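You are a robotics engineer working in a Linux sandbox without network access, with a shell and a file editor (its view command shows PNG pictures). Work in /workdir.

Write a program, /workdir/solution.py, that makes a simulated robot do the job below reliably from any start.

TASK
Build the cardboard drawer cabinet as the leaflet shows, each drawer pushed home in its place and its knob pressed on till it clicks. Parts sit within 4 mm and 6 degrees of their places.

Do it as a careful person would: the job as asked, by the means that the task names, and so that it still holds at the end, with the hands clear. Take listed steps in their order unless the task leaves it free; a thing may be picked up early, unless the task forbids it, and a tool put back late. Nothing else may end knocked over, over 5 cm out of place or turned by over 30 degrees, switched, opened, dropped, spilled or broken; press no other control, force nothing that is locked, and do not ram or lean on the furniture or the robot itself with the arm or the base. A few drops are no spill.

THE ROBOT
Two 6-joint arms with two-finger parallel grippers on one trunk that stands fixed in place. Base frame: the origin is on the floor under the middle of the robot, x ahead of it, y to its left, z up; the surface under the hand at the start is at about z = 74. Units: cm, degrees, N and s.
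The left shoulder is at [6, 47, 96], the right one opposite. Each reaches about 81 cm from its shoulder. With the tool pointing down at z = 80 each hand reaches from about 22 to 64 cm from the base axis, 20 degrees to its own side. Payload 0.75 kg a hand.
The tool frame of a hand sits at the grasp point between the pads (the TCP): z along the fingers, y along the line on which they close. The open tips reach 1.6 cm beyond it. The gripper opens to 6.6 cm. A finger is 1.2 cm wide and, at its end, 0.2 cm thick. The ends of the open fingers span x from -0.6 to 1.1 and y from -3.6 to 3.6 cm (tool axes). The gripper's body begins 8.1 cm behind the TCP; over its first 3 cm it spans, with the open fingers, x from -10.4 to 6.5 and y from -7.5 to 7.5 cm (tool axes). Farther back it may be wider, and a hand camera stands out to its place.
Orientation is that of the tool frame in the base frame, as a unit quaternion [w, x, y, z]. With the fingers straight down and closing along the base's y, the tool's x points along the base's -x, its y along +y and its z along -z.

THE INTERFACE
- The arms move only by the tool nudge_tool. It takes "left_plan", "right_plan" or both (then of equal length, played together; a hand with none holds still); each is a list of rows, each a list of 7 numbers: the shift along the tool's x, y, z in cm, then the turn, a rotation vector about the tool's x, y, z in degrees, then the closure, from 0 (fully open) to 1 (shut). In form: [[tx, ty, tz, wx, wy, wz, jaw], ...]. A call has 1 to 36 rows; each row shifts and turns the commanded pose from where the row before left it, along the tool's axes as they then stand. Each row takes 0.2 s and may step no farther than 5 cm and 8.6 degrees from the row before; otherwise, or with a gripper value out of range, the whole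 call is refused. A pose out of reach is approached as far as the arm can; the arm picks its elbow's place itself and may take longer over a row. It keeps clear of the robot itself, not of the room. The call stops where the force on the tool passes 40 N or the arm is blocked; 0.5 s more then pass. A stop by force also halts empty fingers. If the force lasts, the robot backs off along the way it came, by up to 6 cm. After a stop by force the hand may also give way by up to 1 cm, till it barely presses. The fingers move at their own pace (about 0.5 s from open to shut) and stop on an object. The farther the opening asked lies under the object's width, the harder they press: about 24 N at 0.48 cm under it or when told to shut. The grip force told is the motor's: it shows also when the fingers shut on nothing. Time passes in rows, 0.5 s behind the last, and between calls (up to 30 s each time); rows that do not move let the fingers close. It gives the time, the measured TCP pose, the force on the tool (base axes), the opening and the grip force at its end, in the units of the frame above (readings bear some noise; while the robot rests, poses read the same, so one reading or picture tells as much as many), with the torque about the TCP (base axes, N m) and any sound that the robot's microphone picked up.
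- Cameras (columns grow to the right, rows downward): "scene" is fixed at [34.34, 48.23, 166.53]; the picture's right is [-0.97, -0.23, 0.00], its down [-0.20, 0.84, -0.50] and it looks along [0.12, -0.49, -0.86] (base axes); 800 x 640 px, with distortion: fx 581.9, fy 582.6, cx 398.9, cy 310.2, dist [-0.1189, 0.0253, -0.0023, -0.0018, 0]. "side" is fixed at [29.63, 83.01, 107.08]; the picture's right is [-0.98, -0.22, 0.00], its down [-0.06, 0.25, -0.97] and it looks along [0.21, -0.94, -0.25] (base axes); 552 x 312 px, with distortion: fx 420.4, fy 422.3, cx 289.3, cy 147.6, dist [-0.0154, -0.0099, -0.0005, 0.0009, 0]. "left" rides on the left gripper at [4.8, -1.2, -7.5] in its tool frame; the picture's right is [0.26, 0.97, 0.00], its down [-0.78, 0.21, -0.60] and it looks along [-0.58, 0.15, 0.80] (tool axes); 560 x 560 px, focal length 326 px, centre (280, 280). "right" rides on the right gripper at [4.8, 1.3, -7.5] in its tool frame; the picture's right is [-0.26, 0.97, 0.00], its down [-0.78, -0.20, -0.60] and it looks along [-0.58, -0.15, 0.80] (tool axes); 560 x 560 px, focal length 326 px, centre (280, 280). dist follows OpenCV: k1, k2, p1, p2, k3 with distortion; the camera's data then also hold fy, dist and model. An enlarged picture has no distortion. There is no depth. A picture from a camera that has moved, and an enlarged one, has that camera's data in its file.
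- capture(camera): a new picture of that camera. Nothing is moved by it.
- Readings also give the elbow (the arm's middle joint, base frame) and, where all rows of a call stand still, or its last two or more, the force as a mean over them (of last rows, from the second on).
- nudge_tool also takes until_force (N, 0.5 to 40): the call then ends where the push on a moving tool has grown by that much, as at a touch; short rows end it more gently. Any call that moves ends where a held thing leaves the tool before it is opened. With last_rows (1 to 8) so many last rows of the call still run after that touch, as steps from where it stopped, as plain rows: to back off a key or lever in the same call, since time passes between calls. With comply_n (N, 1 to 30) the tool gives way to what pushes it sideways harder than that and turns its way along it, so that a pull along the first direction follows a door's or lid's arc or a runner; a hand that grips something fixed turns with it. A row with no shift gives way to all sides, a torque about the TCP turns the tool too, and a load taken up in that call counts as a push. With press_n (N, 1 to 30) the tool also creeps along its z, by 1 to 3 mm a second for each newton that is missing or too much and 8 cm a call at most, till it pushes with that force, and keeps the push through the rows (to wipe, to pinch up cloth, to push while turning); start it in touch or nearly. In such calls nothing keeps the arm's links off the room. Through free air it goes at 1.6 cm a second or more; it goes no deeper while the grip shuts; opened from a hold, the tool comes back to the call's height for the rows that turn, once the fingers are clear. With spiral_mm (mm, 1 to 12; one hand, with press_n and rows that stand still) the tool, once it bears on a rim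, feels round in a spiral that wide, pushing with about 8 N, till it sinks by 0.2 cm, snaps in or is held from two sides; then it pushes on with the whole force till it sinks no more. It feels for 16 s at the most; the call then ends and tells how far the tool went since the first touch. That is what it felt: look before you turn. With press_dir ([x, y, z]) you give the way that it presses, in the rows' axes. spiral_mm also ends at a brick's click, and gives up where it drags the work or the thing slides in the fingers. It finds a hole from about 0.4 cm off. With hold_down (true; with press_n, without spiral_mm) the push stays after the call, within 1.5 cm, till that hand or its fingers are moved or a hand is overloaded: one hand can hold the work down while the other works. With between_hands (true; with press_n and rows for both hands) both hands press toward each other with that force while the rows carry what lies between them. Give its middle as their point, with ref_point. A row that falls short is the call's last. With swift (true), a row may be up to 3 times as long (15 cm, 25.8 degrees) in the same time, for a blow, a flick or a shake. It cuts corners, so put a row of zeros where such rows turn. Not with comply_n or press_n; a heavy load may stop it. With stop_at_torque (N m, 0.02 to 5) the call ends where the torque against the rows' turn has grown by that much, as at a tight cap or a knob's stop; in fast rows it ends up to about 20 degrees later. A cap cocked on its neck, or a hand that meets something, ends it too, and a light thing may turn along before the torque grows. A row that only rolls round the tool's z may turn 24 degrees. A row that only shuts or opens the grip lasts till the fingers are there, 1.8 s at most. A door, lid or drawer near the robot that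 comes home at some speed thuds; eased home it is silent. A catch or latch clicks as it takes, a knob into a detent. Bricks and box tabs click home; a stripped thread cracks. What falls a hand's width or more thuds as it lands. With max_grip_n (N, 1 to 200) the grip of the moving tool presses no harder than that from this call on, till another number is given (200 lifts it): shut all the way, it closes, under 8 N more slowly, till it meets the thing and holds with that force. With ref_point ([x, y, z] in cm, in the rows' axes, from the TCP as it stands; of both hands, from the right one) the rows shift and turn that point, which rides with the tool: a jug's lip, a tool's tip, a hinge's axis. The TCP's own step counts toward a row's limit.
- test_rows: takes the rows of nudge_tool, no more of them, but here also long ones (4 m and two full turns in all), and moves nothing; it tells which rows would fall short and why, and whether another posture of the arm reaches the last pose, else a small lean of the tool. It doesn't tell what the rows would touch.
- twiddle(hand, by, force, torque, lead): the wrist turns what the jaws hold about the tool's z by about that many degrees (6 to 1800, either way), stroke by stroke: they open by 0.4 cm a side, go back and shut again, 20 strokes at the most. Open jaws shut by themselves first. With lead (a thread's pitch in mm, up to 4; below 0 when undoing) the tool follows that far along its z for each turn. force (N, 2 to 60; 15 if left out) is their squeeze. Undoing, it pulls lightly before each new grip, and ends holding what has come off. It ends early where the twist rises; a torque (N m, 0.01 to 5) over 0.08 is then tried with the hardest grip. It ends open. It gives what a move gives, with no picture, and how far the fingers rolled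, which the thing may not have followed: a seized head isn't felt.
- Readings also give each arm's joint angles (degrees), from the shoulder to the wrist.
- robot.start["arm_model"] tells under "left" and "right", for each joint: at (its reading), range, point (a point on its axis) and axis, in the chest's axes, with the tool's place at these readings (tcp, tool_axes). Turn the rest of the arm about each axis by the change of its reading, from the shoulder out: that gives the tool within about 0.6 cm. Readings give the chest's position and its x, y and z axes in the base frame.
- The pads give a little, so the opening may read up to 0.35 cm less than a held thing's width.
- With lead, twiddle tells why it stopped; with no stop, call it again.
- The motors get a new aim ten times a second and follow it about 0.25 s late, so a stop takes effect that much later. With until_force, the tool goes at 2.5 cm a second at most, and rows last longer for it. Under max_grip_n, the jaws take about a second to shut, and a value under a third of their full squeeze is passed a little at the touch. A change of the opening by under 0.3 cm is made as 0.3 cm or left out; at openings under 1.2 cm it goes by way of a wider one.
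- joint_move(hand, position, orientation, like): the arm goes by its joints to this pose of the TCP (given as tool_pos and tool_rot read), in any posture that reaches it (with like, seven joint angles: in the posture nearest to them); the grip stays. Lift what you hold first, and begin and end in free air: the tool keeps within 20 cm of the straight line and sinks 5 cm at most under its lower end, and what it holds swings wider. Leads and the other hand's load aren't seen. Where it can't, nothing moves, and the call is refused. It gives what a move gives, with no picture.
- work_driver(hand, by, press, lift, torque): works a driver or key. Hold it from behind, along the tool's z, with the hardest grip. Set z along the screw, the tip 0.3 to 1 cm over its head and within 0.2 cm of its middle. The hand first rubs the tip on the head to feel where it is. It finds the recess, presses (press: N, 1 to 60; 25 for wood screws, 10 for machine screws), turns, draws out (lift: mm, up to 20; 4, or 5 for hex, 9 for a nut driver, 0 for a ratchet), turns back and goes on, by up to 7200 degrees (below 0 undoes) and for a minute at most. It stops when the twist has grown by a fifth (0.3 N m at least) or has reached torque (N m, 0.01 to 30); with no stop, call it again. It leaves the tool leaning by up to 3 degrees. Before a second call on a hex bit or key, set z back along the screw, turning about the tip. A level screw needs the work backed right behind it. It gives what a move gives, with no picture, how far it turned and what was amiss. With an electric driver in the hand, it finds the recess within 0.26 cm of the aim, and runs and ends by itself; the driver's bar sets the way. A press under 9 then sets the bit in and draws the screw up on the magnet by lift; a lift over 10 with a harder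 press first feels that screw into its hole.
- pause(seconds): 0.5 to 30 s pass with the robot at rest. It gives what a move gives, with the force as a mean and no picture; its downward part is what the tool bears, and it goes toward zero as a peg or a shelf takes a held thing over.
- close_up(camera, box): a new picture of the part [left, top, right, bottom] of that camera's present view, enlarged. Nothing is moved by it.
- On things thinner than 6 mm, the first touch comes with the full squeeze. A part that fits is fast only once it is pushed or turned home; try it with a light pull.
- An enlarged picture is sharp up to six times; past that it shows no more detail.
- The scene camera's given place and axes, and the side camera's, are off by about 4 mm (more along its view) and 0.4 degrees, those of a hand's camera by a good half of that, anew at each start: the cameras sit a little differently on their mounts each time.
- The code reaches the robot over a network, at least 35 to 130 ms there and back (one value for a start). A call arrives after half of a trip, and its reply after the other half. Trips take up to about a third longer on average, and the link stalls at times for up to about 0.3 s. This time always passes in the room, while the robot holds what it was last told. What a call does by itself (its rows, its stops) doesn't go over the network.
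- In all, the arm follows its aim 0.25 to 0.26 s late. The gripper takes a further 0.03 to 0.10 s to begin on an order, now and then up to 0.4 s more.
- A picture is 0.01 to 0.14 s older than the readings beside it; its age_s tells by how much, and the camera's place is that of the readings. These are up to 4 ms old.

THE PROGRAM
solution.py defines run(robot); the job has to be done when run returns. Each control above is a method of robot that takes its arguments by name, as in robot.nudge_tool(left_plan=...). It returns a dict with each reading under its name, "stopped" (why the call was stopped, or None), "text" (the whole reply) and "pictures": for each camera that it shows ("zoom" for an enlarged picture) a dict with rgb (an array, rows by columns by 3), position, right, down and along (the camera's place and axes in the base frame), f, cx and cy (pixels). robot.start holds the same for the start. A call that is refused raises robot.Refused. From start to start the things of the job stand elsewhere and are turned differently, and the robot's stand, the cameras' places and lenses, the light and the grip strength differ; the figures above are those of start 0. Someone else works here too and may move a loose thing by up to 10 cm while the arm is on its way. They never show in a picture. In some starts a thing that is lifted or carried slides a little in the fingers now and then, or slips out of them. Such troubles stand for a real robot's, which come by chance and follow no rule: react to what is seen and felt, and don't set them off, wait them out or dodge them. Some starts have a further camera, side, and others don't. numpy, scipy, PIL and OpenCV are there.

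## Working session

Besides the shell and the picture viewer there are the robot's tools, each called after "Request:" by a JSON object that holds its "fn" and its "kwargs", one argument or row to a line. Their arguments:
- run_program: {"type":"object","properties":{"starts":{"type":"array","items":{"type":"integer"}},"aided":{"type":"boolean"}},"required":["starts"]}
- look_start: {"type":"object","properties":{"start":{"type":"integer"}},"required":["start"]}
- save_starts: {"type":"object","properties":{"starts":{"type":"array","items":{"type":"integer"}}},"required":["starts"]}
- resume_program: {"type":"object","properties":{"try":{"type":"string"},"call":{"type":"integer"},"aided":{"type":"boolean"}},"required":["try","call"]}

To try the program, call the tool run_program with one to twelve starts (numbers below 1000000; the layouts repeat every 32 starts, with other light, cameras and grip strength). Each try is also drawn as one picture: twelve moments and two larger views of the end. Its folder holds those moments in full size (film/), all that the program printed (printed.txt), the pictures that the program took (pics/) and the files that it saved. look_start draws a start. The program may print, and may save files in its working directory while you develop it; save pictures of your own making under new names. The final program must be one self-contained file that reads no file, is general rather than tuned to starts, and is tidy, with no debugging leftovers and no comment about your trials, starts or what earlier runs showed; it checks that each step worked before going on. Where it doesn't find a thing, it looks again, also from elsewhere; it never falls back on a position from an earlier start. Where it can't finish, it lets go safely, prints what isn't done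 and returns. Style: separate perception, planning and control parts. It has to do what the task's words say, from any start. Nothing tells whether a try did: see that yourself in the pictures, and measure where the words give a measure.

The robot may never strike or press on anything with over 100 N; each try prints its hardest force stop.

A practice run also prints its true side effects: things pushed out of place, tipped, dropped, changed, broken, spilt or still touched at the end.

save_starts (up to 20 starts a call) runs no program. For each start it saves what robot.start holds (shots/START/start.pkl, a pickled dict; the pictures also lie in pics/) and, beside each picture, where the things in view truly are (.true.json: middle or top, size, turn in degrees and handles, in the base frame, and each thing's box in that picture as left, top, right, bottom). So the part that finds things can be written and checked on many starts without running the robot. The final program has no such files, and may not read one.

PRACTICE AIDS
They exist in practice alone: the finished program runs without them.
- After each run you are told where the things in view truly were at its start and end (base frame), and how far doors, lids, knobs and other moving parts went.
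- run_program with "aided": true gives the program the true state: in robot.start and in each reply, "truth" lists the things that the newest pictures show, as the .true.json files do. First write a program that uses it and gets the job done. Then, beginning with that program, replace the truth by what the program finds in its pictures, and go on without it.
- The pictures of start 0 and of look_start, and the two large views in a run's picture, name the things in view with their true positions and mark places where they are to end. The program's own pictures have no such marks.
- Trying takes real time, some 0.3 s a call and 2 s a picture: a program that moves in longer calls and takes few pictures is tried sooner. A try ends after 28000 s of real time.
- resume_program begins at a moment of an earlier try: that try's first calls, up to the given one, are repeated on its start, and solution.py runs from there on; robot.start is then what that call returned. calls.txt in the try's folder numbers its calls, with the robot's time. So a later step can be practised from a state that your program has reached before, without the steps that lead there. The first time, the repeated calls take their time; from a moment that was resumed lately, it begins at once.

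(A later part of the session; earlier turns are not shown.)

```bash
cd /workdir; cat src/a_geometry.py src/b_parts.py
```

```text
import functools
import heapq
import itertools
import math
from dataclasses import dataclass, field, replace

import cv2
import numpy as np
from scipy import ndimage
from scipy.sparse import csgraph
from scipy.spatial.transform import Rotation

# =============================================================================
# Geometry: poses are 4 x 4 matrices, lengths are in cm
# =============================================================================

X, Y, Z = np.eye(3)
DEG = math.pi / 180


def unit(v):
    v = np.asarray(v, float)
    return v / np.maximum(np.linalg.norm(v, axis=-1, keepdims=True), 1e-12)


def pose(position=(0, 0, 0), rotation=None):
    T = np.eye(4)
    T[:3, 3] = position
    if rotation is not None:
        T[:3, :3] = rotation
    return T


def shift(x=0.0, y=0.0, z=0.0):
    return pose((x, y, z))


def rotation(vector):
    return cv2.Rodrigues(np.asarray(vector, float))[0]


def rotation_vector(R):
    return Rotation.from_matrix(R[..., :3, :3]).as_rotvec()


def turn(axis, degrees):
    return pose(rotation=rotation(np.asarray(axis, float) * degrees * DEG))


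def inverse(T):
    out = np.zeros_like(T)
    out[..., :3, :3] = np.swapaxes(T[..., :3, :3], -1, -2)
    out[..., :3, 3] = -np.einsum("...ji,...j->...i", T[..., :3, :3], T[..., :3, 3])
    out[..., 3, 3] = 1
    return out


def apply(T, points):
    return np.asarray(points, float) @ T[:3, :3].T + T[:3, 3]


def moved(T, step):
    """T after a small step (shift, rotation vector) along its own axes."""
    return T @ pose(step[:3], rotation(step[3:]))


def step_between(A, B):
    """The step along A's axes that leads to B."""
    D = inverse(A) @ B
    return np.concatenate([D[..., :3, 3], rotation_vector(D)], axis=-1)


def gap_between(A, B):
    """Distance (cm) and angle (degrees) between two poses."""
    step = step_between(A, B)
    return np.linalg.norm(step[:3]), np.linalg.norm(step[3:]) / DEG


def blend(A, B, share):
    return moved(A, share * step_between(A, B))


def lifted(T, vector):
    """T shifted along the world's axes."""
    return pose(vector) @ T


def heading(vector):
    return math.degrees(math.atan2(vector[1], vector[0]))


def direction(degrees):
    return np.array([math.cos(degrees * DEG), math.sin(degrees * DEG), 0.0])


def flat_pose(x, y, z, yaw):
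    return shift(x, y, z) @ turn(Z, yaw)


def frame(position, z_axis, y_axis):
    z_axis = unit(z_axis)
    x_axis = unit(np.cross(y_axis, z_axis))
    return pose(position, np.column_stack([x_axis, np.cross(z_axis, x_axis), z_axis]))


def cross_matrix(v):
    return np.array([[0, -v[2], v[1]], [v[2], 0, -v[0]], [-v[1], v[0], 0.0]])


def step_map(T):
    """Maps a step along the axes of A to the same motion as a step of A @ T."""
    Rt = T[:3, :3].T
    return np.block([[Rt, -Rt @ cross_matrix(T[:3, 3])], [np.zeros((3, 3)), Rt]])


def tone(rgb):
    """Brightness and two colour ratios, as logarithms."""
    rgb = np.asarray(rgb, np.float32)
    r, g, b = np.moveaxis(np.log(rgb + 16), -1, 0)
    return np.stack([np.log(rgb.mean(-1) + 12), 1.3 * (r - g), (r + g) / 2 - b], axis=-1)


@dataclass
class Solid:
    """A convex piece with a paint for each face. Of a round one only the outline shows as an edge."""

    vertices: np.ndarray
    faces: list
    paints: list
    round: bool = False

    def placed(self, T):
        return Solid(apply(T, self.vertices), self.faces, self.paints, self.round)


def loft(rings, paint, round=False, cap=None):
    """A solid through rings of points; cap is another paint for the last ring's face."""
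    n, m = len(rings[0]), len(rings)
    faces = [list(range(n)), list(range((m - 1) * n, m * n))]
    for k, i in itertools.product(range(m - 1), range(n)):
        j = (i + 1) % n
        faces.append([k * n + i, k * n + j, (k + 1) * n + j, (k + 1) * n + i])
    return Solid(np.concatenate(rings).astype(float), faces, [paint, cap or paint] + [paint] * (len(faces) - 2), round)


def prism(outline, axis, span, paint, cap=None):
    """The outline (in the two other axes, in their order) drawn out along an axis."""
    return loft([np.insert(np.array(outline, float), axis, w, axis=1) for w in span], paint, cap=cap)


def box(xs, ys, zs, paint, top=None):
    return prism([(xs[0], ys[0]), (xs[1], ys[0]), (xs[1], ys[1]), (xs[0], ys[1])], 2, zs, paint, top)


def lathe(profile, paint, sides=20):
    """A body of revolution about z from (radius, height) pairs."""
    a = np.arange(sides) * 2 * math.pi / sides
    swell = 2 / (1 + math.cos(math.pi / sides))
    rings = [np.column_stack([swell * r * np.cos(a), swell * r * np.sin(a), np.full(sides, h)]) for r, h in profile]
    return loft(rings, paint, round=True)


class Shape:
    """A rigid thing made of convex pieces, with its face planes and edges."""

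    def __init__(self, solids):
        self.solids = solids
        planes, first, paints, ends, sides, creases = [], [], [], [], [], []
        for solid in solids:
            first.append(len(planes))
            paints += solid.paints
            V, middle, owner = solid.vertices, solid.vertices.mean(0), {}
            for face in solid.faces:
                P = V[face]
                normal = unit(np.cross(P, np.roll(P, -1, 0)).sum(0))
                normal *= np.sign(normal @ (P[0] - middle))
                planes.append([*normal, -normal @ P.mean(0)])
                for i, j in zip(face, face[1:] + face[:1]):
                    other = owner.pop((min(i, j), max(i, j)), None)
                    if other is None:
                        owner[min(i, j), max(i, j)] = normal
                    else:
                        ends.append([V[i], V[j]])
                        sides.append([normal, other])
                        creases.append(not solid.round or normal @ other < 0.4)
        self.planes, self.first, self.tones = np.array(planes), np.array(first), tone(paints)
        self.ends, self.sides, self.creases = np.array(ends), np.array(sides), np.array(creases)
        self.vertices = np.concatenate([s.vertices for s in solids])
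        self.low, self.high = self.vertices.min(0), self.vertices.max(0)
        self.middle = (self.low + self.high) / 2
        self.radius = np.linalg.norm(self.vertices - self.middle, axis=1).max()
        self.planes32 = self.planes.astype(np.float32)

    def cast(self, origin, rays, shrink=0.0):
        """For rays origin + t * ray: the t of the first hit (inf for none) and the plane hit."""
        reach = np.full(len(rays), np.inf)
        plane = np.zeros(len(rays), int)
        to_middle = self.middle - origin
        along = rays @ to_middle / np.einsum("ij,ij->i", rays, rays)
        near = np.flatnonzero(np.linalg.norm(rays * along[:, None] - to_middle, axis=1) < self.radius + abs(shrink))
        if len(near) == 0:
            return reach, plane
        height = (self.planes[:, :3] @ origin + self.planes[:, 3] + shrink).astype(np.float32)
        rate = self.planes32[:, :3] @ rays[near].T.astype(np.float32)
        rate[np.abs(rate) < 1e-7] = 1e-7
        t = -height[:, None] / rate
        entry, leave = np.where(rate < 0, t, -np.inf), np.where(rate > 0, t, np.inf)
        t_in, t_out = np.maximum.reduceat(entry, self.first), np.minimum.reduceat(leave, self.first)
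        best = np.where((t_in < t_out) & (t_out > 0), t_in, np.inf).min(0)
        reach[near], plane[near] = best, np.argmax(entry == best, axis=0)
        return reach, plane

    def clearance(self, points):
        """A lower bound of each point's distance from the shape; below 0 inside it."""
        height = self.planes32[:, :3] @ points.T.astype(np.float32) + self.planes32[:, 3:]
        return np.maximum.reduceat(height, self.first).min(0)
from a_geometry import *  # dev

# =============================================================================
# The kit and the robot's hands: shapes, grasps and the leaflet's steps
# The cabinet's axes: x to the right as seen from its front, y to its back, z up.
# =============================================================================

WOOD, CARD, PALE_CARD, DRAWER_CARD = (215, 185, 145), (170, 118, 60), (155, 118, 72), (205, 165, 110)
WHITE, ORANGE, TEAL, DARK = (212, 210, 215), (205, 135, 75), (78, 125, 112), (38, 38, 40)
FRONTS = {"blue": (25, 95, 220), "green": (45, 165, 80), "red": (195, 40, 40), "yellow": (235, 200, 30), "white": WHITE}

TABLE_TOP, TRAY_TOP = 74.0, 74.6
FULL_OPENING, FINGERTIP = 6.6, np.array([0.3, 0.0, 1.57])
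LOWER_FLOOR, UPPER_FLOOR, WALL_HEIGHT = 2.0, 8.2, 5.6
LOWER_WALLS, UPPER_WALLS = (-9.6, 0.0, 9.6), (-9.6, -3.2, 3.2, 9.6)
RAIL_SPAN, BACK_LINE, DECK_SHIFT, PEG_LENGTH = (-4.535, 3.63), 4.48, -0.74, 0.72
HALF_TURNS = [np.eye(4), turn(X, 180), turn(Y, 180), turn(Z, 180)]


def finger_tips(opening):
    """The tapered ends of both fingers."""
    solids = []
    for s in (-1, 1):
        y = opening / 2 + 0.05
        tip = [(-0.17, s * y, 1.57), (0.82, s * y, 1.57), (0.82, s * (y + 0.08), 1.57), (-0.17, s * (y + 0.08), 1.57)]
        root = [(-2.05, s * (y + 0.5), -3.86), (1.9, s * (y + 0.5), -3.86), (2.03, s * (y + 2.08), -3.86), (-2.05, s * (y + 2.08), -3.86)]
        solids.append(loft([tip, root], DARK))
    return solids


@functools.lru_cache(maxsize=200)
def hand_shape(opening):
    """A hand without its own small camera."""
    roots = [box((-2.6, 2.9), (s * (opening / 2 + 0.45), s * (opening / 2 + 2.7)), (-8.1, -3.8), DARK) for s in (-1, 1)]
    body = [box((-2.8, 2.8), (-7.5, 7.5), (-11, -8.1), DARK), box((-3, 3), (-3, 3), (-23, -11), DARK), box((-10.8, -3), (-2.4, 2.4), (-14.5, -9), DARK)]
    return Shape(finger_tips(opening) + roots + body)


CAMERA_SHAPE = Shape([box((2.8, 6.6), (-2.5, 2.5), (-9.8, -6.9), DARK)])
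LINK_SHAPE = Shape([box((-3.4, 3.4), (-3.4, 3.4), (-3, 33), DARK)])


@functools.lru_cache(maxsize=200)
def hand_balls(side, opening):
    """Balls (x, y, z, radius) that enclose a hand; those far from the tips carry a safety margin."""
    balls = []
    for z in (1.45, 1.1, 0.7, 0.2, -0.4, -1.1, -1.9, -2.8, -3.8, -5.0, -6.3, -7.5):
        back = min(1.57 - z, 6.2)
        inner, radius = opening / 2 + 0.06 * back, 0.11 + 0.155 * back
        low, high = -0.4 - 0.34 * back + radius, 0.9 + 0.2 * back + 0.9 * (z < -4) - radius
        balls += [(x, s * (inner + radius), z, radius) for x in np.linspace(low, high, 4 if z > 0 else 3) for s in (-1, 1)]
    body = [(x, y, -9.55, 1.75) for x in (-1.3, 1.3) for y in np.linspace(-6.1, 6.1, 6)]
    body += [(0, 0, -13, 3.0), (0, 0, -16.5, 3.4), (0, 0, -20, 4.0), (-5, 0, -13, 1.8)]
    body += [(x, y, z, 1.8) for x, z in ((-7.1, -11.9), (-9.2, -11.0)) for y in (-1, 1)]
    across = 1.25 if side == "right" else -1.25
    body += [(5.3, across, -8.2, 1.3), (3.6, across, -9, 1.0)]
    return np.vstack([balls, np.array(body) + [0, 0, 0, 0.6]])


@dataclass(eq=False)
class Grasp:
    """The tool's pose in a part's axes, the width between the fingers, their opening before, and how poor a choice it is."""

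    pose: np.ndarray
    width: float
    opening: float
    cost: float
    squeeze: float = 200.0


def pinches(tip, closing, approach, tilts, width, cost=0.0, gap=0.9, rise=0.0, squeeze=200.0):
    """Grasps with the fingertips at a point and the hand swung about the closing line; rise lifts tilted tips off a floor."""
    grasps = []
    for tilt, way in itertools.product(tilts, (1, -1)):
        point = np.array(tip) - approach * rise * abs(math.sin(tilt * DEG))
        T = frame(point, rotation(closing * tilt * DEG) @ approach, way * closing) @ pose(-FINGERTIP)
        grasps.append(Grasp(T, width, min(width + 2 * gap, FULL_OPENING), cost + (tilt / 60) ** 2, squeeze))
    return grasps


class Kind:
    """A sort of part: its shape, the turns that leave it alike, its grasps and the sides that can point up when it rests."""

    def __init__(self, name, solids, grasps, ups, symmetries=(np.eye(4),)):
        self.name, self.shape, self.symmetries = name, Shape(solids), list(symmetries)
        self.grasps = [replace(g, pose=S @ g.pose) for g in grasps if self.leaves_room(g) for S in self.symmetries]
        distinct = np.unique([np.round(g.pose, 2).ravel() + 0.0 for g in self.grasps], axis=0, return_index=True)[1]
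        self.grasps = [self.grasps[i] for i in sorted(distinct)]
        self.grasp_poses = np.array([g.pose for g in self.grasps])
        self.grasp_costs = np.array([g.cost for g in self.grasps])
        twins = [np.abs((inverse(S) @ self.grasp_poses)[:, None] - self.grasp_poses).sum((2, 3)).argmin(1) for S in self.symmetries]
        self.twins = {grasp: [(S, self.grasps[twin[i]]) for S, twin in zip(self.symmetries, twins)] for i, grasp in enumerate(self.grasps)}
        self.rests = [self.resting(unit(up)) for up in ups]
        points = np.concatenate([np.linspace(a, b, 2 + int(np.linalg.norm(b - a))) for a, b in self.shape.ends])
        self.points = points[np.unique(np.round(points / 0.9), axis=0, return_index=True)[1]]

    def leaves_room(self, grasp):
        balls = hand_balls("right", grasp.opening)
        return np.all(self.shape.clearance(apply(grasp.pose, balls[:, :3])) > balls[:, 3] - 0.05)

    def resting(self, up):
        """The pose in which the part rests over the origin of a level top."""
        T = inverse(frame(self.shape.middle, up, Y if abs(up[1]) < 0.8 else np.cross(up, X)))
        return shift(z=-apply(T, self.shape.vertices)[:, 2].min()) @ T


def rail(inner, outward, base, height, axis, span):
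    """A strip beside a slot, chamfered toward it; a height below 0 hangs down."""
    top, outer = base + height, inner + 0.41 * outward
    outline = [(inner, base), (outer, base), (outer, top), (outer - 0.17 * outward, top), (inner, top - math.copysign(0.38, height))]
    return prism(outline, axis, span, WOOD)


def slots(middles, base, height, axis=1, span=RAIL_SPAN):
    return [rail(middle + 0.335 * s, s, base, height, axis, span) for middle in middles for s in (-1, 1)]


def wall_slots(middles, floor):
    return slots(middles, floor, 1.1) + [rail(-5.045, -1, floor, 0.84, 0, (x - 0.3, x + 0.3)) for x in middles]


def plinth_kind():
    solids = [box((-10.6, 10.6), (-5.655, 5.655), (0.3, LOWER_FLOOR), WOOD), *wall_slots(LOWER_WALLS, LOWER_FLOOR)]
    solids.append(rail(BACK_LINE + 0.335, 1, LOWER_FLOOR, 1.41, 0, (-10, 10)))
    for s in (-1, 1):
        solids.append(rail(BACK_LINE - 0.335, -1, LOWER_FLOOR, 1.41, 0, (1.3 * s, 8.28 * s)))
        solids.append(rail(10 * s, s, LOWER_FLOOR, 1.1, 1, (BACK_LINE - 0.3, BACK_LINE + 0.3)))
    return Kind("plinth", solids, pinches((0, 0.1, LOWER_FLOOR + 0.08), X, -Z, range(-40, 41, 10), 1.49, rise=0.7), [Z])


def panel_kind(name, length, height, places):
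    """A wall or the back: x across its thickness, y along it."""
    grasps = []
    for y in places:
        grasps += pinches((0, y, height / 2 - 1.9), X, -Z, range(-60, 61, 15), 0.6, 0.25 * y)
    grasps += pinches((0, length / 2 - 2.2, 0), X, -Y, (-30, 0, 30), 0.6, 1.0)
    if height < FULL_OPENING - 0.6:
        grasps += [g for y in (0, 2.4) for g in pinches((-0.18, y, 0), Z, -X, (-15, 0, 15), height, 2 + 0.3 * y, rise=0.5, squeeze=9)]
    solids = [box((-0.3, 0.3), (-length / 2, length / 2), (-height / 2, height / 2), CARD)]
    return Kind(name, solids, grasps, [Z, X], HALF_TURNS)


def deck_kind():
    solids = [box((-10.5, 10.5), (DECK_SHIFT - 4.8, DECK_SHIFT + 4.8), (0, 0.6), PALE_CARD), *wall_slots(UPPER_WALLS, 0.6), *slots(LOWER_WALLS, 0, -0.7)]
    grasps = []
    for x in UPPER_WALLS:
        grasps += pinches((x, DECK_SHIFT, 0.68), X, -Z, range(-45, 46, 15), 1.49, 0.5 * abs(x) - 1.6, rise=0.7)
    for x in LOWER_WALLS:
        grasps += pinches((x, DECK_SHIFT, -0.08), X, Z, (-20, 0, 20), 1.49, 1 + 0.3 * abs(x), rise=0.7)
    for s in (-1, 1):
        grasps += [g for x in (-6.4, 6.4) for g in pinches((x, DECK_SHIFT + 2.8 * s, 0.3), Z, -s * Y, (-30, 0, 30), 0.6, 2.0)]
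    return Kind("deck", solids, grasps, [Z, -Z])


def roof_kind():
    solids = [box((-10.6, 10.6), (-5.66, 5.66), (0, 0.6), CARD, top=WHITE), box((-4.14, 4.14), (-0.67, 0.67), (1.6, 2.65), ORANGE)]
    solids += [box((2.53 * s, 3.46 * s), (-0.53, 0.53), (0.6, 1.6), ORANGE) for s in (-1, 1)]
    solids += slots(UPPER_WALLS, 0, -0.7) + slots([BACK_LINE], 0, -0.7, 0, (-10, 10))
    grasps = pinches((0, 0, 1.45), Y, -Z, range(-60, 61, 10), 1.34)
    for s in (-1, 1):
        grasps += pinches((3.2 * s, -0.5, -0.08), X, Z, (-20, 0, 20), 1.49, 2.0, rise=0.7)
        grasps += pinches((6.4 * s, -3.6, 0.3), Z, Y, (-30, 0, 30), 0.6, 2.5)
    return Kind("roof", solids, grasps, [Z, (0, 0.35, -1), (0, -0.35, -1)])


def drawer_kind(colour, width):
    """A drawer's origin is at the foot of its peg."""
    half, body = width / 2, width / 2 - 0.47
    rear = [(body, 8.1), (body - 0.3, 8.4), (0.3 - body, 8.4), (-body, 8.1)]
    solids = [box((-half, half), (0, 0.34), (-2.58, 2.58), FRONTS[colour]), prism([(-body, 0.34), (body, 0.34), *rear], 2, (-2.6, -2.35), DRAWER_CARD)]
    solids += [box((s * body, s * (body - 0.25)), (0.34, 8.1), (-2.35, 1.8), DRAWER_CARD) for s in (-1, 1)]
    solids += [prism(rear, 2, (-2.6, 1.8), DRAWER_CARD), lathe([(0.24, 0), (0.24, 0.58), (0.16, PEG_LENGTH)], ORANGE, 10).placed(turn(X, 90))]
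    grasps = pinches((0, -0.08, 0), X, Y, range(-40, 41, 10), 0.48, 1.0, gap=0.7, rise=0.6)
    grasps += pinches((0, 1.3, 0), Z, Y, range(-45, 46, 15), 5.16, 0.5)
    grasps += [g for x in (0, -0.3 * width, 0.3 * width) for g in pinches((x, 0.17, 0.9), Y, -Z, (-30, 0, 30), 0.34, 2.0, gap=0.7)]
    grasps += pinches((0, 8.25, 0.2), Y, -Z, (-30, 0, 30), 0.3, 2.0, gap=0.7)
    for s in (-1, 1):
        grasps += pinches((s * (body - 0.125), 4.2, 0.2), X, -Z, range(-45, 46, 15), 0.25, 1.5, gap=0.7)
        grasps += pinches((s * (body - 1.6), 4.2, -0.4), Z, -s * X, range(-45, 46, 15), 4.4, 1.5)
    if width < FULL_OPENING - 0.6:
        for tilt in range(-50, 51, 10):
            grasps += pinches((0, 0.17, 0) + rotation(X * tilt * DEG) @ Y, X, Y, [tilt], width)
        for tip, approach in (((0, 4.2, -0.6), Z), ((0, 4.2, -0.2), -Z), ((0, 6.2, -0.4), -Y)):
            grasps += pinches(tip, X, approach, range(-45, 46, 15), 2 * body, 0.5)
    return Kind(colour + " drawer", solids, grasps, [-Y, Z, (0, -0.1, -1), (1, -0.06, 0), (-1, -0.06, 0)])


def knob_kind():
    """A knob's origin is at the mouth of its hole."""
    solids = [lathe([(0.61, 0), (0.61, 0.93)], ORANGE, 16), lathe([(0.86, 0.93), (0.86, 1.65), (0.78, 1.82), (0.61, 1.9)], ORANGE, 16)]
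    grasps = []
    for tilt in range(0, 136, 15):
        approach = rotation(X * tilt * DEG) @ -Z
        grasps += pinches(1.3 * Z + 0.55 * approach, X, approach, [0], 1.72, (tilt / 60) ** 2, gap=0.7)
    for tilt in (90, 135, 180):
        approach = rotation(X * tilt * DEG) @ -Z
        grasps += pinches(0.3 * Z + 0.4 * approach, X, approach, [0], 1.22, 2.0, gap=0.7)
    return Kind("knob", solids, grasps, [Z, -Z, Y], [turn(Z, a) for a in range(0, 360, 30)])


PLINTH, DECK, ROOF, KNOB = plinth_kind(), deck_kind(), roof_kind(), knob_kind()
WALL, BACK = panel_kind("wall", 9.0, WALL_HEIGHT, (0, 1.7, 3.3)), panel_kind("back", 19.8, 11.8, (0, 2.5, 5))
DRAWERS = {colour: drawer_kind(colour, 8.7 if colour in ("blue", "green") else 5.5) for colour in FRONTS}


@dataclass(eq=False)
class Place:
    """Where a part belongs on the plinth. Each entry is a way in, as shifts from that pose:
    where it begins, where to look, the last point in free air, and where the hand lets go."""

    name: str
    kind: Kind
    pose: np.ndarray
    entries: list


def leaflet():
    """The places in the order of the leaflet's steps."""
    def walls(level, xs, floor):
        entry = [(0, -2.5, 7.0), (0, -0.6, 2.8), (0, -0.08, 1.6), (0, -0.08, 0)]
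        return [Place(f"{level} wall {n + 1}", WALL, shift(x, -0.42, floor + WALL_HEIGHT / 2), [entry]) for n, x in enumerate(xs)]

    places = [Place("back", BACK, shift(0, BACK_LINE, LOWER_FLOOR + 5.9) @ turn(Z, 90), [[(0, 0, 5.5), (0, 0, 3.0), (0, 0, 1.8), (0, 0, 0)]])]
    places += walls("lower", LOWER_WALLS, LOWER_FLOOR)
    places.append(Place("deck", DECK, shift(z=UPPER_FLOOR - 0.6), [[(0, -3.0, 5.0), (0, -0.7, 2.3), (0, -0.03, 1.1), (0, -0.03, 0)]]))
    places += walls("upper", UPPER_WALLS, UPPER_FLOOR)
    places.append(Place("roof", ROOF, shift(z=UPPER_FLOOR + WALL_HEIGHT), [[(0, 0, 4.5), (0, 0, 2.3), (0, 0, 1.1), (0, 0, 0)]]))
    cells = {"blue": (-4.8, LOWER_FLOOR), "green": (4.8, LOWER_FLOOR), "red": (-6.4, UPPER_FLOOR), "yellow": (0, UPPER_FLOOR), "white": (6.4, UPPER_FLOOR)}
    fronts = {colour: shift(x, RAIL_SPAN[0] - 0.34, floor + 2.6) for colour, (x, floor) in cells.items()}
    entries = [[(0, -11.5, 2.5), (0, -10.4, 0.55), (0, -9.4, 0.5), (0, -short, 0.3)] for short in (1.2, 2.4, 4.0)]
    places += [Place(colour + " drawer", DRAWERS[colour], T, entries) for colour, T in fronts.items()]
    entry = [(0, -5.0, 1.0), (0, -2.2, 0), (0, -PEG_LENGTH - 0.35, 0), (0, 0, 0)]
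    return places + [Place(colour + " knob", KNOB, T @ turn(X, 90), [entry]) for colour, T in fronts.items()]


LEAFLET = leaflet()
```

```bash
cd /workdir; cat src/f_kinematics.py src/c_edges.py
```

```text
from b_parts import *  # dev

# =============================================================================
# The arms' kinematics
# Joint angles (radians) count alike for both arms: waist, shoulder, elbow,
# forearm roll, wrist pitch, wrist roll.
# =============================================================================

UPPER_ARM, UPPER_BEND, FOREARM, HAND_LENGTH = 30.594, 11.31 * DEG, 30.0, 19.95
JOINT_LOW = np.array([-120, -95, 24, -168, -100, -170]) * DEG
JOINT_HIGH = np.array([120, 68, 170, 168, 110, 170]) * DEG
TOOL_IN_WRIST = np.array([[0, 0, 1], [0, 1, 0], [-1, 0, 0.0]])


def about(axis, angles):
    """Rotation matrices about the x (0), y (1) or z (2) axis."""
    c, s = np.cos(angles), np.sin(angles)
    i, j = (axis + 1) % 3, (axis + 2) % 3
    R = np.zeros((*np.shape(angles), 3, 3))
    R[..., axis, axis], R[..., i, i], R[..., j, j], R[..., i, j], R[..., j, i] = 1, c, c, -s, s
    return R


class Kinematics:
    def __init__(self, side, start):
        self.shoulder = np.array(start["chest position"]) + start["arm_model"][side]["point"][1]
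        self.signs = np.array([-1, 1, 1, -1, 1, -1]) if side == "left" else np.ones(6)

    def from_reading(self, angles):
        return np.delete(angles, 2) * self.signs * DEG

    def chain(self, q):
        """The tool's pose, and a point on each joint's axis with that axis."""
        q = np.asarray(q, float)
        waist = about(2, q[..., 0])
        lean = q[..., 1] + UPPER_BEND
        elbow = self.shoulder + UPPER_ARM * (waist[..., 0] * np.sin(lean)[..., None] + Z * np.cos(lean)[..., None])
        fore = waist @ about(1, q[..., 1] + q[..., 2] - math.pi / 2)
        wrist = elbow + FOREARM * fore[..., 0]
        rolled = fore @ about(0, q[..., 3])
        pitched = rolled @ about(1, q[..., 4])
        T = np.zeros((*q.shape[:-1], 4, 4))
        T[..., :3, :3], T[..., :3, 3], T[..., 3, 3] = pitched @ about(0, q[..., 5]) @ TOOL_IN_WRIST, wrist + HAND_LENGTH * pitched[..., 0], 1
        base = np.broadcast_to(self.shoulder, elbow.shape)
        points = np.stack([base, base, elbow, wrist, wrist, wrist], axis=-2)
        axes = np.stack([waist[..., 2], waist[..., 1], waist[..., 1], fore[..., 0], rolled[..., 1], pitched[..., 0]], axis=-2)
        return T, points, axes

    def tool(self, q):
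        return self.chain(q)[0]

    def jacobian(self, q):
        """How each joint steps the tool along the tool's own axes."""
        T, points, axes = self.chain(q)
        return np.vstack([(np.cross(axes, T[:3, 3] - points) @ T[:3, :3]).T, (axes @ T[:3, :3]).T])

    def solve(self, T, flipped=False):
        """Joint angles for tool poses, with the wrist bent down or (flipped) up; nan out of reach."""
        wrist = T[..., :3, 3] - HAND_LENGTH * T[..., :3, 2] - self.shoulder
        out, span = np.hypot(wrist[..., 0], wrist[..., 1]), np.linalg.norm(wrist, axis=-1)
        with np.errstate(invalid="ignore"):
            bend = np.arccos((span**2 - UPPER_ARM**2 - FOREARM**2) / (2 * UPPER_ARM * FOREARM))
        lean = np.arctan2(out, wrist[..., 2]) - np.arctan2(FOREARM * np.sin(bend), UPPER_ARM + FOREARM * np.cos(bend))
        waist = np.arctan2(wrist[..., 1], wrist[..., 0])
        fore = about(2, waist) @ about(1, lean + bend - math.pi / 2)
        W = np.swapaxes(fore, -1, -2) @ T[..., :3, :3] @ TOOL_IN_WRIST.T
        s = np.where(flipped, -1.0, 1.0)
        roll, spin = np.arctan2(s * W[..., 1, 0], -s * W[..., 2, 0]), np.arctan2(s * W[..., 0, 1], s * W[..., 0, 2])
        return np.stack([waist, lean - UPPER_BEND, bend + UPPER_BEND, roll, s * np.arccos(W[..., 0, 0].clip(-1, 1)), spin], axis=-1)

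    def nearest(self, T, like):
        """The solution for one pose that lies nearest to the given angles."""
        both = np.array([self.solve(T), self.solve(T, True)])
        both = like + (both - like + math.pi) % (2 * math.pi) - math.pi
        return both[np.argmin(np.nan_to_num(np.abs(both - like).sum(1), nan=99))]

    def refine(self, q, T, elbow):
        """The angles near the coarsely read q that agree best with the read tool pose and elbow."""
        tool, points, axes = self.chain(q)
        swing = np.cross(axes, points[2] - points).T * [1, 1, 0, 0, 0, 0]
        weights = np.array([1, 1, 1, 30, 30, 30, 0, 0, 0] if elbow is None else [1, 1, 1, 8, 8, 8, 0.2, 0.2, 0.2])
        J = np.vstack([self.jacobian(q), swing]) * weights[:, None]
        miss = np.concatenate([step_between(tool, T), np.zeros(3) if elbow is None else elbow - points[2]]) * weights
        return q + np.linalg.solve(J.T @ J + (1 if elbow is None else 16) * np.eye(6), J.T @ miss)

    def bodies(self, q, opening):
        """The shapes of the arm, each with its pose; the hand comes first."""
        T, points, axes = self.chain(q)
        links = [(LINK_SHAPE, frame(a, b - a, axes[1])) for a, b in (points[1:3], points[2:4])]
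        return [(hand_shape(round(opening, 1)), T), *links, (CAMERA_SHAPE, T)]
from f_kinematics import *  # dev

# =============================================================================
# Perception, part 1: fitting a known shape to the edges in a picture
# =============================================================================


class View:
    """A picture without distortion. Beside the given pose of the camera it keeps the believed one, and the arms' shapes."""

    def __init__(self, picture, camera, gains=(1, 1, 1)):
        self.camera, self.gains = camera, np.float32(gains)
        u, _, vt = np.linalg.svd(np.column_stack([picture["right"], picture["down"], picture["along"]]))
        self.given = pose(picture["position"], u @ vt)
        self.pose, self.arms = self.given, []
        self.f, self.centre = float(picture["f"]), np.array([picture["cx"], picture["cy"]]) - 0.5
        self.rgb = np.ascontiguousarray(picture["rgb"])
        self.size = np.array(self.rgb.shape[1::-1])
        self.distortion = np.array(picture.get("dist") or np.zeros(5), float)
        if self.distortion.any():
            K = np.array([[self.f, 0, self.centre[0]], [0, self.f, self.centre[1]], [0, 0, 1]])
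            lens = K.copy()
            lens[1, 1] = picture.get("fy", self.f)
            maps = cv2.initUndistortRectifyMap(lens, self.distortion, None, K, tuple(self.size), cv2.CV_32FC1)
            self.rgb = cv2.remap(self.rgb, *maps, cv2.INTER_CUBIC, borderMode=cv2.BORDER_REPLICATE)
        self.levels = []

    def level(self, n):
        """The picture's tones at 1 / 2**n of its size."""
        if not self.levels:
            self.levels.append(tone(cv2.GaussianBlur(self.rgb * self.gains, (0, 0), 0.8)))
        while len(self.levels) <= n:
            self.levels.append(cv2.pyrDown(self.levels[-1]))
        return self.levels[n]

    def project(self, points):
        """Pixels of points that are given in the camera's axes."""
        return self.f * points[..., :2] / np.maximum(points[..., 2:], 0.1) + self.centre

    def project_distorted(self, points):
        """The same in the picture as the camera gives it."""
        xy = points[..., :2] / np.maximum(points[..., 2:], 0.1)
        r2 = np.minimum((xy**2).sum(-1, keepdims=True), 1.0)
        return self.f * xy * (1 + self.distortion[0] * r2 + self.distortion[1] * r2**2) + self.centre

    def rays(self, pixels):
        xy = (np.asarray(pixels, float) - self.centre) / self.f
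        return np.concatenate([xy, np.ones_like(xy[..., :1])], axis=-1)

    def inside(self, pixels, margin=2):
        return np.all((pixels >= margin) & (pixels <= self.size - 1 - margin), axis=-1)


def hidden(points, blockers, shrink=0.02):
    """Which points (camera axes) lie behind one of the (shape, pose in the camera) pairs."""
    covered = np.zeros(len(points), bool)
    for shape, T in blockers:
        back = inverse(T)
        covered |= shape.cast(back[:3, 3], points @ back[:3, :3].T, shrink)[0] < 1
    return covered


@dataclass
class Outline:
    """Points on the visible edges of a shape, and how a step of the shape moves them across."""

    points: np.ndarray
    pixels: np.ndarray
    normals: np.ndarray
    slopes: np.ndarray
    edge: np.ndarray
    share: np.ndarray


def outline_of(view, shape, T, blockers=(), count=500, spacing=4.0):
    eye = inverse(T)[:3, 3]
    facing = np.einsum("esk,ek->es", shape.sides, eye - shape.ends[:, 0]) > 0
    edges = np.flatnonzero(np.where(shape.creases, facing.any(1), facing[:, 0] != facing[:, 1]))
    ends = apply(T, shape.ends[edges])
    ahead = (ends[..., 2] > 0.5).any(1)
    edges, ends = edges[ahead], ends[ahead]
    lengths = np.minimum(np.linalg.norm(np.diff(view.project(ends), axis=1)[:, 0], axis=1), 3 * view.size.max())
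    spacing = max(spacing, lengths.sum() / (4 * count))
    n = np.floor(lengths / spacing + 0.6).astype(int)
    edge = np.repeat(edges, n)
    share = (np.arange(n.sum()) - np.repeat(np.cumsum(n) - n, n) + 0.5) / np.repeat(n, n)
    run = shape.ends[edge, 1] - shape.ends[edge, 0]
    points = shape.ends[edge, 0] + share[:, None] * run
    seen = apply(T, points)
    keep = np.flatnonzero((seen[:, 2] > 1) & view.inside(view.project(seen), 4))
    keep = keep[~hidden(seen[keep], [(shape, T), *blockers])]
    if len(keep) > count:
        keep = keep[np.linspace(0, len(keep) - 1, count).astype(int)]
    points, seen, run = points[keep], seen[keep], run[keep] @ T[:3, :3].T
    tangents = unit(run[:, :2] - seen[:, :2] * (run[:, 2] / seen[:, 2])[:, None])
    normals = np.column_stack([-tangents[:, 1], tangents[:, 0]])
    push = np.column_stack([normals, -(normals * seen[:, :2]).sum(1) / seen[:, 2]]) * (view.f / seen[:, 2:])
    push = push @ T[:3, :3]
    return Outline(points, view.project(seen), normals, np.hstack([push, np.cross(points, push)]), edge[keep], share[keep])


def expected_tones(view, pixels, scene):
    """The tone of the nearest thing at each pixel, lit from above; nan where nothing is known."""
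    rays = view.rays(pixels.reshape(-1, 2))
    nearest, tones = np.full(len(rays), np.inf), np.full((len(rays), 3), np.nan)
    normals = np.zeros((len(rays), 3))
    for shape, T in scene:
        back = inverse(T)
        reach, plane = shape.cast(back[:3, 3], rays @ back[:3, :3].T)
        front = np.flatnonzero((reach < nearest) & (reach > 0))
        nearest[front], tones[front] = reach[front], shape.tones[plane[front]]
        normals[front] = shape.planes[plane[front], :3] @ (view.pose @ T)[:3, :3].T
    tones[:, 0] += 0.6 * (np.maximum(normals[:, 2], -0.5) - 1)
    size = pixels.shape[:-1]
    return tones.reshape(*size, 3), normals.reshape(*size, 3), np.minimum(nearest, 1e4).reshape(size)


@dataclass
class Peaks:
    """For each outline point the edges found across it (offset in pixels, strength from 0 to 1), and its worth."""

    offsets: np.ndarray
    strengths: np.ndarray
    worth: np.ndarray


def edge_peaks(view, outline, scene, level, reach, keep):
    """Looks across each outline point for edges with the tones that the scene would have on both sides."""
    taps = np.array([-2.2, -1.1, -0.25, 0.25, 1.1, 2.2])
    wanted, facing, depth = expected_tones(view, outline.pixels[:, None] + 2**level * taps[:, None] * outline.normals[:, None], scene)
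    jumps = np.nan_to_num(np.linalg.norm(np.diff(wanted, axis=1), axis=2), nan=0.4)
    jumps += 0.15 * np.linalg.norm(np.diff(facing, axis=1), axis=2) + 0.12 * (np.abs(np.diff(depth, axis=1)) > 0.3 + 0.01 * 2**level * depth[:, 1:])
    jumps *= [0.4, 1, 1, 1, 0.4]
    bias = jumps @ (taps[1:] + taps[:-1]) / 2 / (jumps.sum(1) + 1e-6)
    worth = np.minimum(jumps.sum(1) / 0.45, 1) * np.minimum(2.5 * jumps[:, 2] / (jumps.sum(1) + 1e-6), 1)
    low, high = (wanted[:, 0] + wanted[:, 1]) / 2, (wanted[:, 4] + wanted[:, 5]) / 2

    across = np.arange(-reach - 2, reach + 3, dtype=np.float32)
    normals = outline.normals.astype(np.float32)
    line = (outline.pixels / 2**level + bias[:, None] * normals).astype(np.float32)[:, None] + across[:, None] * normals[:, None]
    along = normals[:, None, ::-1] * np.float32([1, -1])
    image = view.level(level)
    rows = [cv2.remap(image, line + np.float32(d) * along, None, cv2.INTER_LINEAR, borderMode=cv2.BORDER_REPLICATE) for d in (-3, -1.5, 0, 1.5, 3)]
    profile = sum(rows) / len(rows)
    slope = np.linalg.norm(profile[:, 2:] - profile[:, :-2], axis=2) / 2
    sideways = np.linalg.norm(rows[3] + rows[4] - rows[0] - rows[1], axis=2)[:, 2:-2] / 9
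    before, here, after = slope[:, :-2], slope[:, 1:-1], slope[:, 2:]
    clean = np.maximum(here - 0.7 * sideways, 0) ** 2
    strength = np.where((here > before) & (here >= after), clean / (clean + 0.02**2), 0)
    offset = across[2:-2] + 0.5 * (before - after) / np.minimum(before - 2 * here + after, -1e-9)

    seen_low, seen_high = profile[:, :-4], profile[:, 4:]
    change, due = seen_high - seen_low, np.nan_to_num(high - low)[:, None]
    known = np.isfinite(high - low)[:, :1]
    due_colour = np.linalg.norm(due[..., 1:], axis=2)
    wrong = known * (np.linalg.norm(change[..., 1:] - 0.8 * due[..., 1:], axis=2) / (0.12 + 0.3 * due_colour + 0.12 * np.abs(change[..., 0]))) ** 2
    wrong += 8 * np.minimum(due[..., 0] ** 2, 0.3) * (change[..., 0] * due[..., 0] < 0) / (1 + 4 * due_colour)
    for seen, side in ((seen_low, low), (seen_high, high)):
        miss = np.nan_to_num(np.linalg.norm(seen[..., 1:] - side[:, None, 1:], axis=2))
        wrong += (np.maximum(miss - 0.2 - 0.3 * np.nan_to_num(np.linalg.norm(side[:, None, 1:], axis=2)), 0) / 0.2) ** 2
    strength *= 0.06 + 0.94 * np.exp(-0.5 * wrong)
    best = np.argsort(-strength, axis=1)[:, :keep]
    return Peaks(np.take_along_axis(offset, best, 1).clip(-reach - 1, reach + 1), np.take_along_axis(strength, best, 1), worth)


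@dataclass
class Fit:
    """A shape's pose in the camera's axes, with what the edges alone tell about it."""

    pose: np.ndarray
    information: np.ndarray
    pull: np.ndarray
    support: float
    count: int

    @property
    def score(self):
        return (self.support - 0.25) * self.count


def climb(slopes, peaks, steps, mean, stiffness, widths, weight):
    """Improves several guesses of the step at once, over ever narrower edges."""
    for width in widths:
        miss = peaks.offsets[None] - (steps @ slopes.T)[:, :, None]
        likely = peaks.strengths[None] * np.exp(-0.5 * (miss / width) ** 2)
        total = likely.sum(2)
        trust = weight * peaks.worth / (total + 0.15) / width**2
        information = np.einsum("gn,ni,nj->gij", total * trust, slopes, slopes, optimize=True)
        pull = ((likely * miss).sum(2) * trust) @ slopes
        change = np.linalg.solve(information + stiffness, (pull + (mean - steps) @ stiffness)[..., None])[..., 0]
        steps = steps + change
    off = steps - mean
    merit = weight * np.log1p(likely.max(2) / 0.15) @ peaks.worth - 0.5 * np.einsum("gi,ij,gj->g", off, stiffness, off)
    return steps, merit, information, pull - np.einsum("gij,gj->gi", information, change), likely.max(2)


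def best_guesses(slopes, peaks, reach, mean, covariance, rng, count):
    """Draws steps from the prior and returns distinct ones that put most of the outline on edges."""
    pick = np.linspace(0, len(slopes) - 1, min(len(slopes), 160)).astype(int)
    slopes, offsets, strengths = slopes[pick], peaks.offsets[pick], peaks.strengths[pick]
    grid = np.arange(-reach - 6, reach + 7)
    table = (strengths[:, :, None] * np.exp(-0.5 * ((offsets[:, :, None] - grid) / 1.8) ** 2)).max(1)
    table = (np.log1p(table / 0.3) * peaks.worth[pick, None]).astype(np.float32)
    table -= 0.5 * ndimage.uniform_filter1d(table, 15, axis=1)
    root = np.linalg.cholesky(covariance + 1e-12 * np.eye(6))
    white = rng.normal(size=(2500, 6)) * rng.uniform(0.3, 1.6, (2500, 1))
    white[0] = 0
    for spread in (0.3, 0.12, None):
        moves = ((mean + white @ root.T) @ slopes.T).astype(np.float32)
        cells = np.clip(np.rint(moves - grid[0]), 0, len(grid) - 1).astype(int)
        merit = table[np.arange(len(slopes)), cells].mean(1) - 0.003 * (white**2).sum(1)
        chosen = []
        for i in np.argsort(-merit)[:300]:
            if not chosen or np.sqrt(((moves[chosen] - moves[i]) ** 2).mean(1)).min() > 1.2:
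                chosen.append(i)
                if len(chosen) == (20 if spread else count):
                    break
        white = white[chosen]
        if spread:
            white = np.concatenate([white, np.repeat(white, 50, 0) + spread * rng.normal(size=(50 * len(white), 6))])
    return mean + white @ root.T


def fit_shape(view, shape, prior, covariance, blockers=(), search=True):
    """The pose near the prior (camera axes; covariance along the shape's axes) at which shape and picture agree best."""
    rng = np.random.default_rng(1)
    stiffness = np.linalg.inv(covariance + 1e-10 * np.eye(6))
    T, doubt, level = prior, covariance, None
    for _ in range(7):
        outline = outline_of(view, shape, T, blockers, spacing=3.0)
        n = len(outline.points)
        if n < 12:
            return Fit(prior, np.zeros((6, 6)), np.zeros(6), 0.0, n)
        spread = 3 * np.sqrt(np.percentile(np.einsum("ni,ij,nj->n", outline.slopes, doubt, outline.slopes), 80))
        first, last = level is None, level == 0
        extent = np.ptp(outline.pixels, axis=0).max()
        coarsest = int(np.clip(np.log2(max(extent, 1) / 45), 0, 3))
        level = int(np.clip(np.ceil(np.log2(max(spread, 1) / 24)), 0, coarsest)) if first else max(level - 1, 0)
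        reach = int(np.clip(spread / 2**level, 4, 60))
        peaks = edge_peaks(view, outline, [(shape, T), *blockers], level, reach, min(3 + reach // 4, 12))
        slopes, mean = outline.slopes / 2**level, step_between(T, prior)
        weight = min(1.0, 60 / n)
        if search and not last and reach > 4:
            steps = best_guesses(slopes, peaks, reach, mean * first, doubt, rng, 8)
        else:
            steps = np.zeros((1, 6))
        widths = (1.0, 0.8, 0.7, 0.7) if last else (2.0, 1.6, 1.3, 1.0, 1.0, 0.8, 0.8)
        steps, merit, information, pull, hits = climb(slopes, peaks, steps, mean, stiffness, widths, weight)
        k = np.argmax(merit)
        T = moved(T, steps[k])
        if last:
            break
        doubt = np.linalg.inv(stiffness + information[k] * 2.0 / (weight * n * 3))
    return Fit(T, information[k], pull[k], float(hits[k] @ peaks.worth / (peaks.worth.sum() + 1)), int(peaks.worth.sum()))
```

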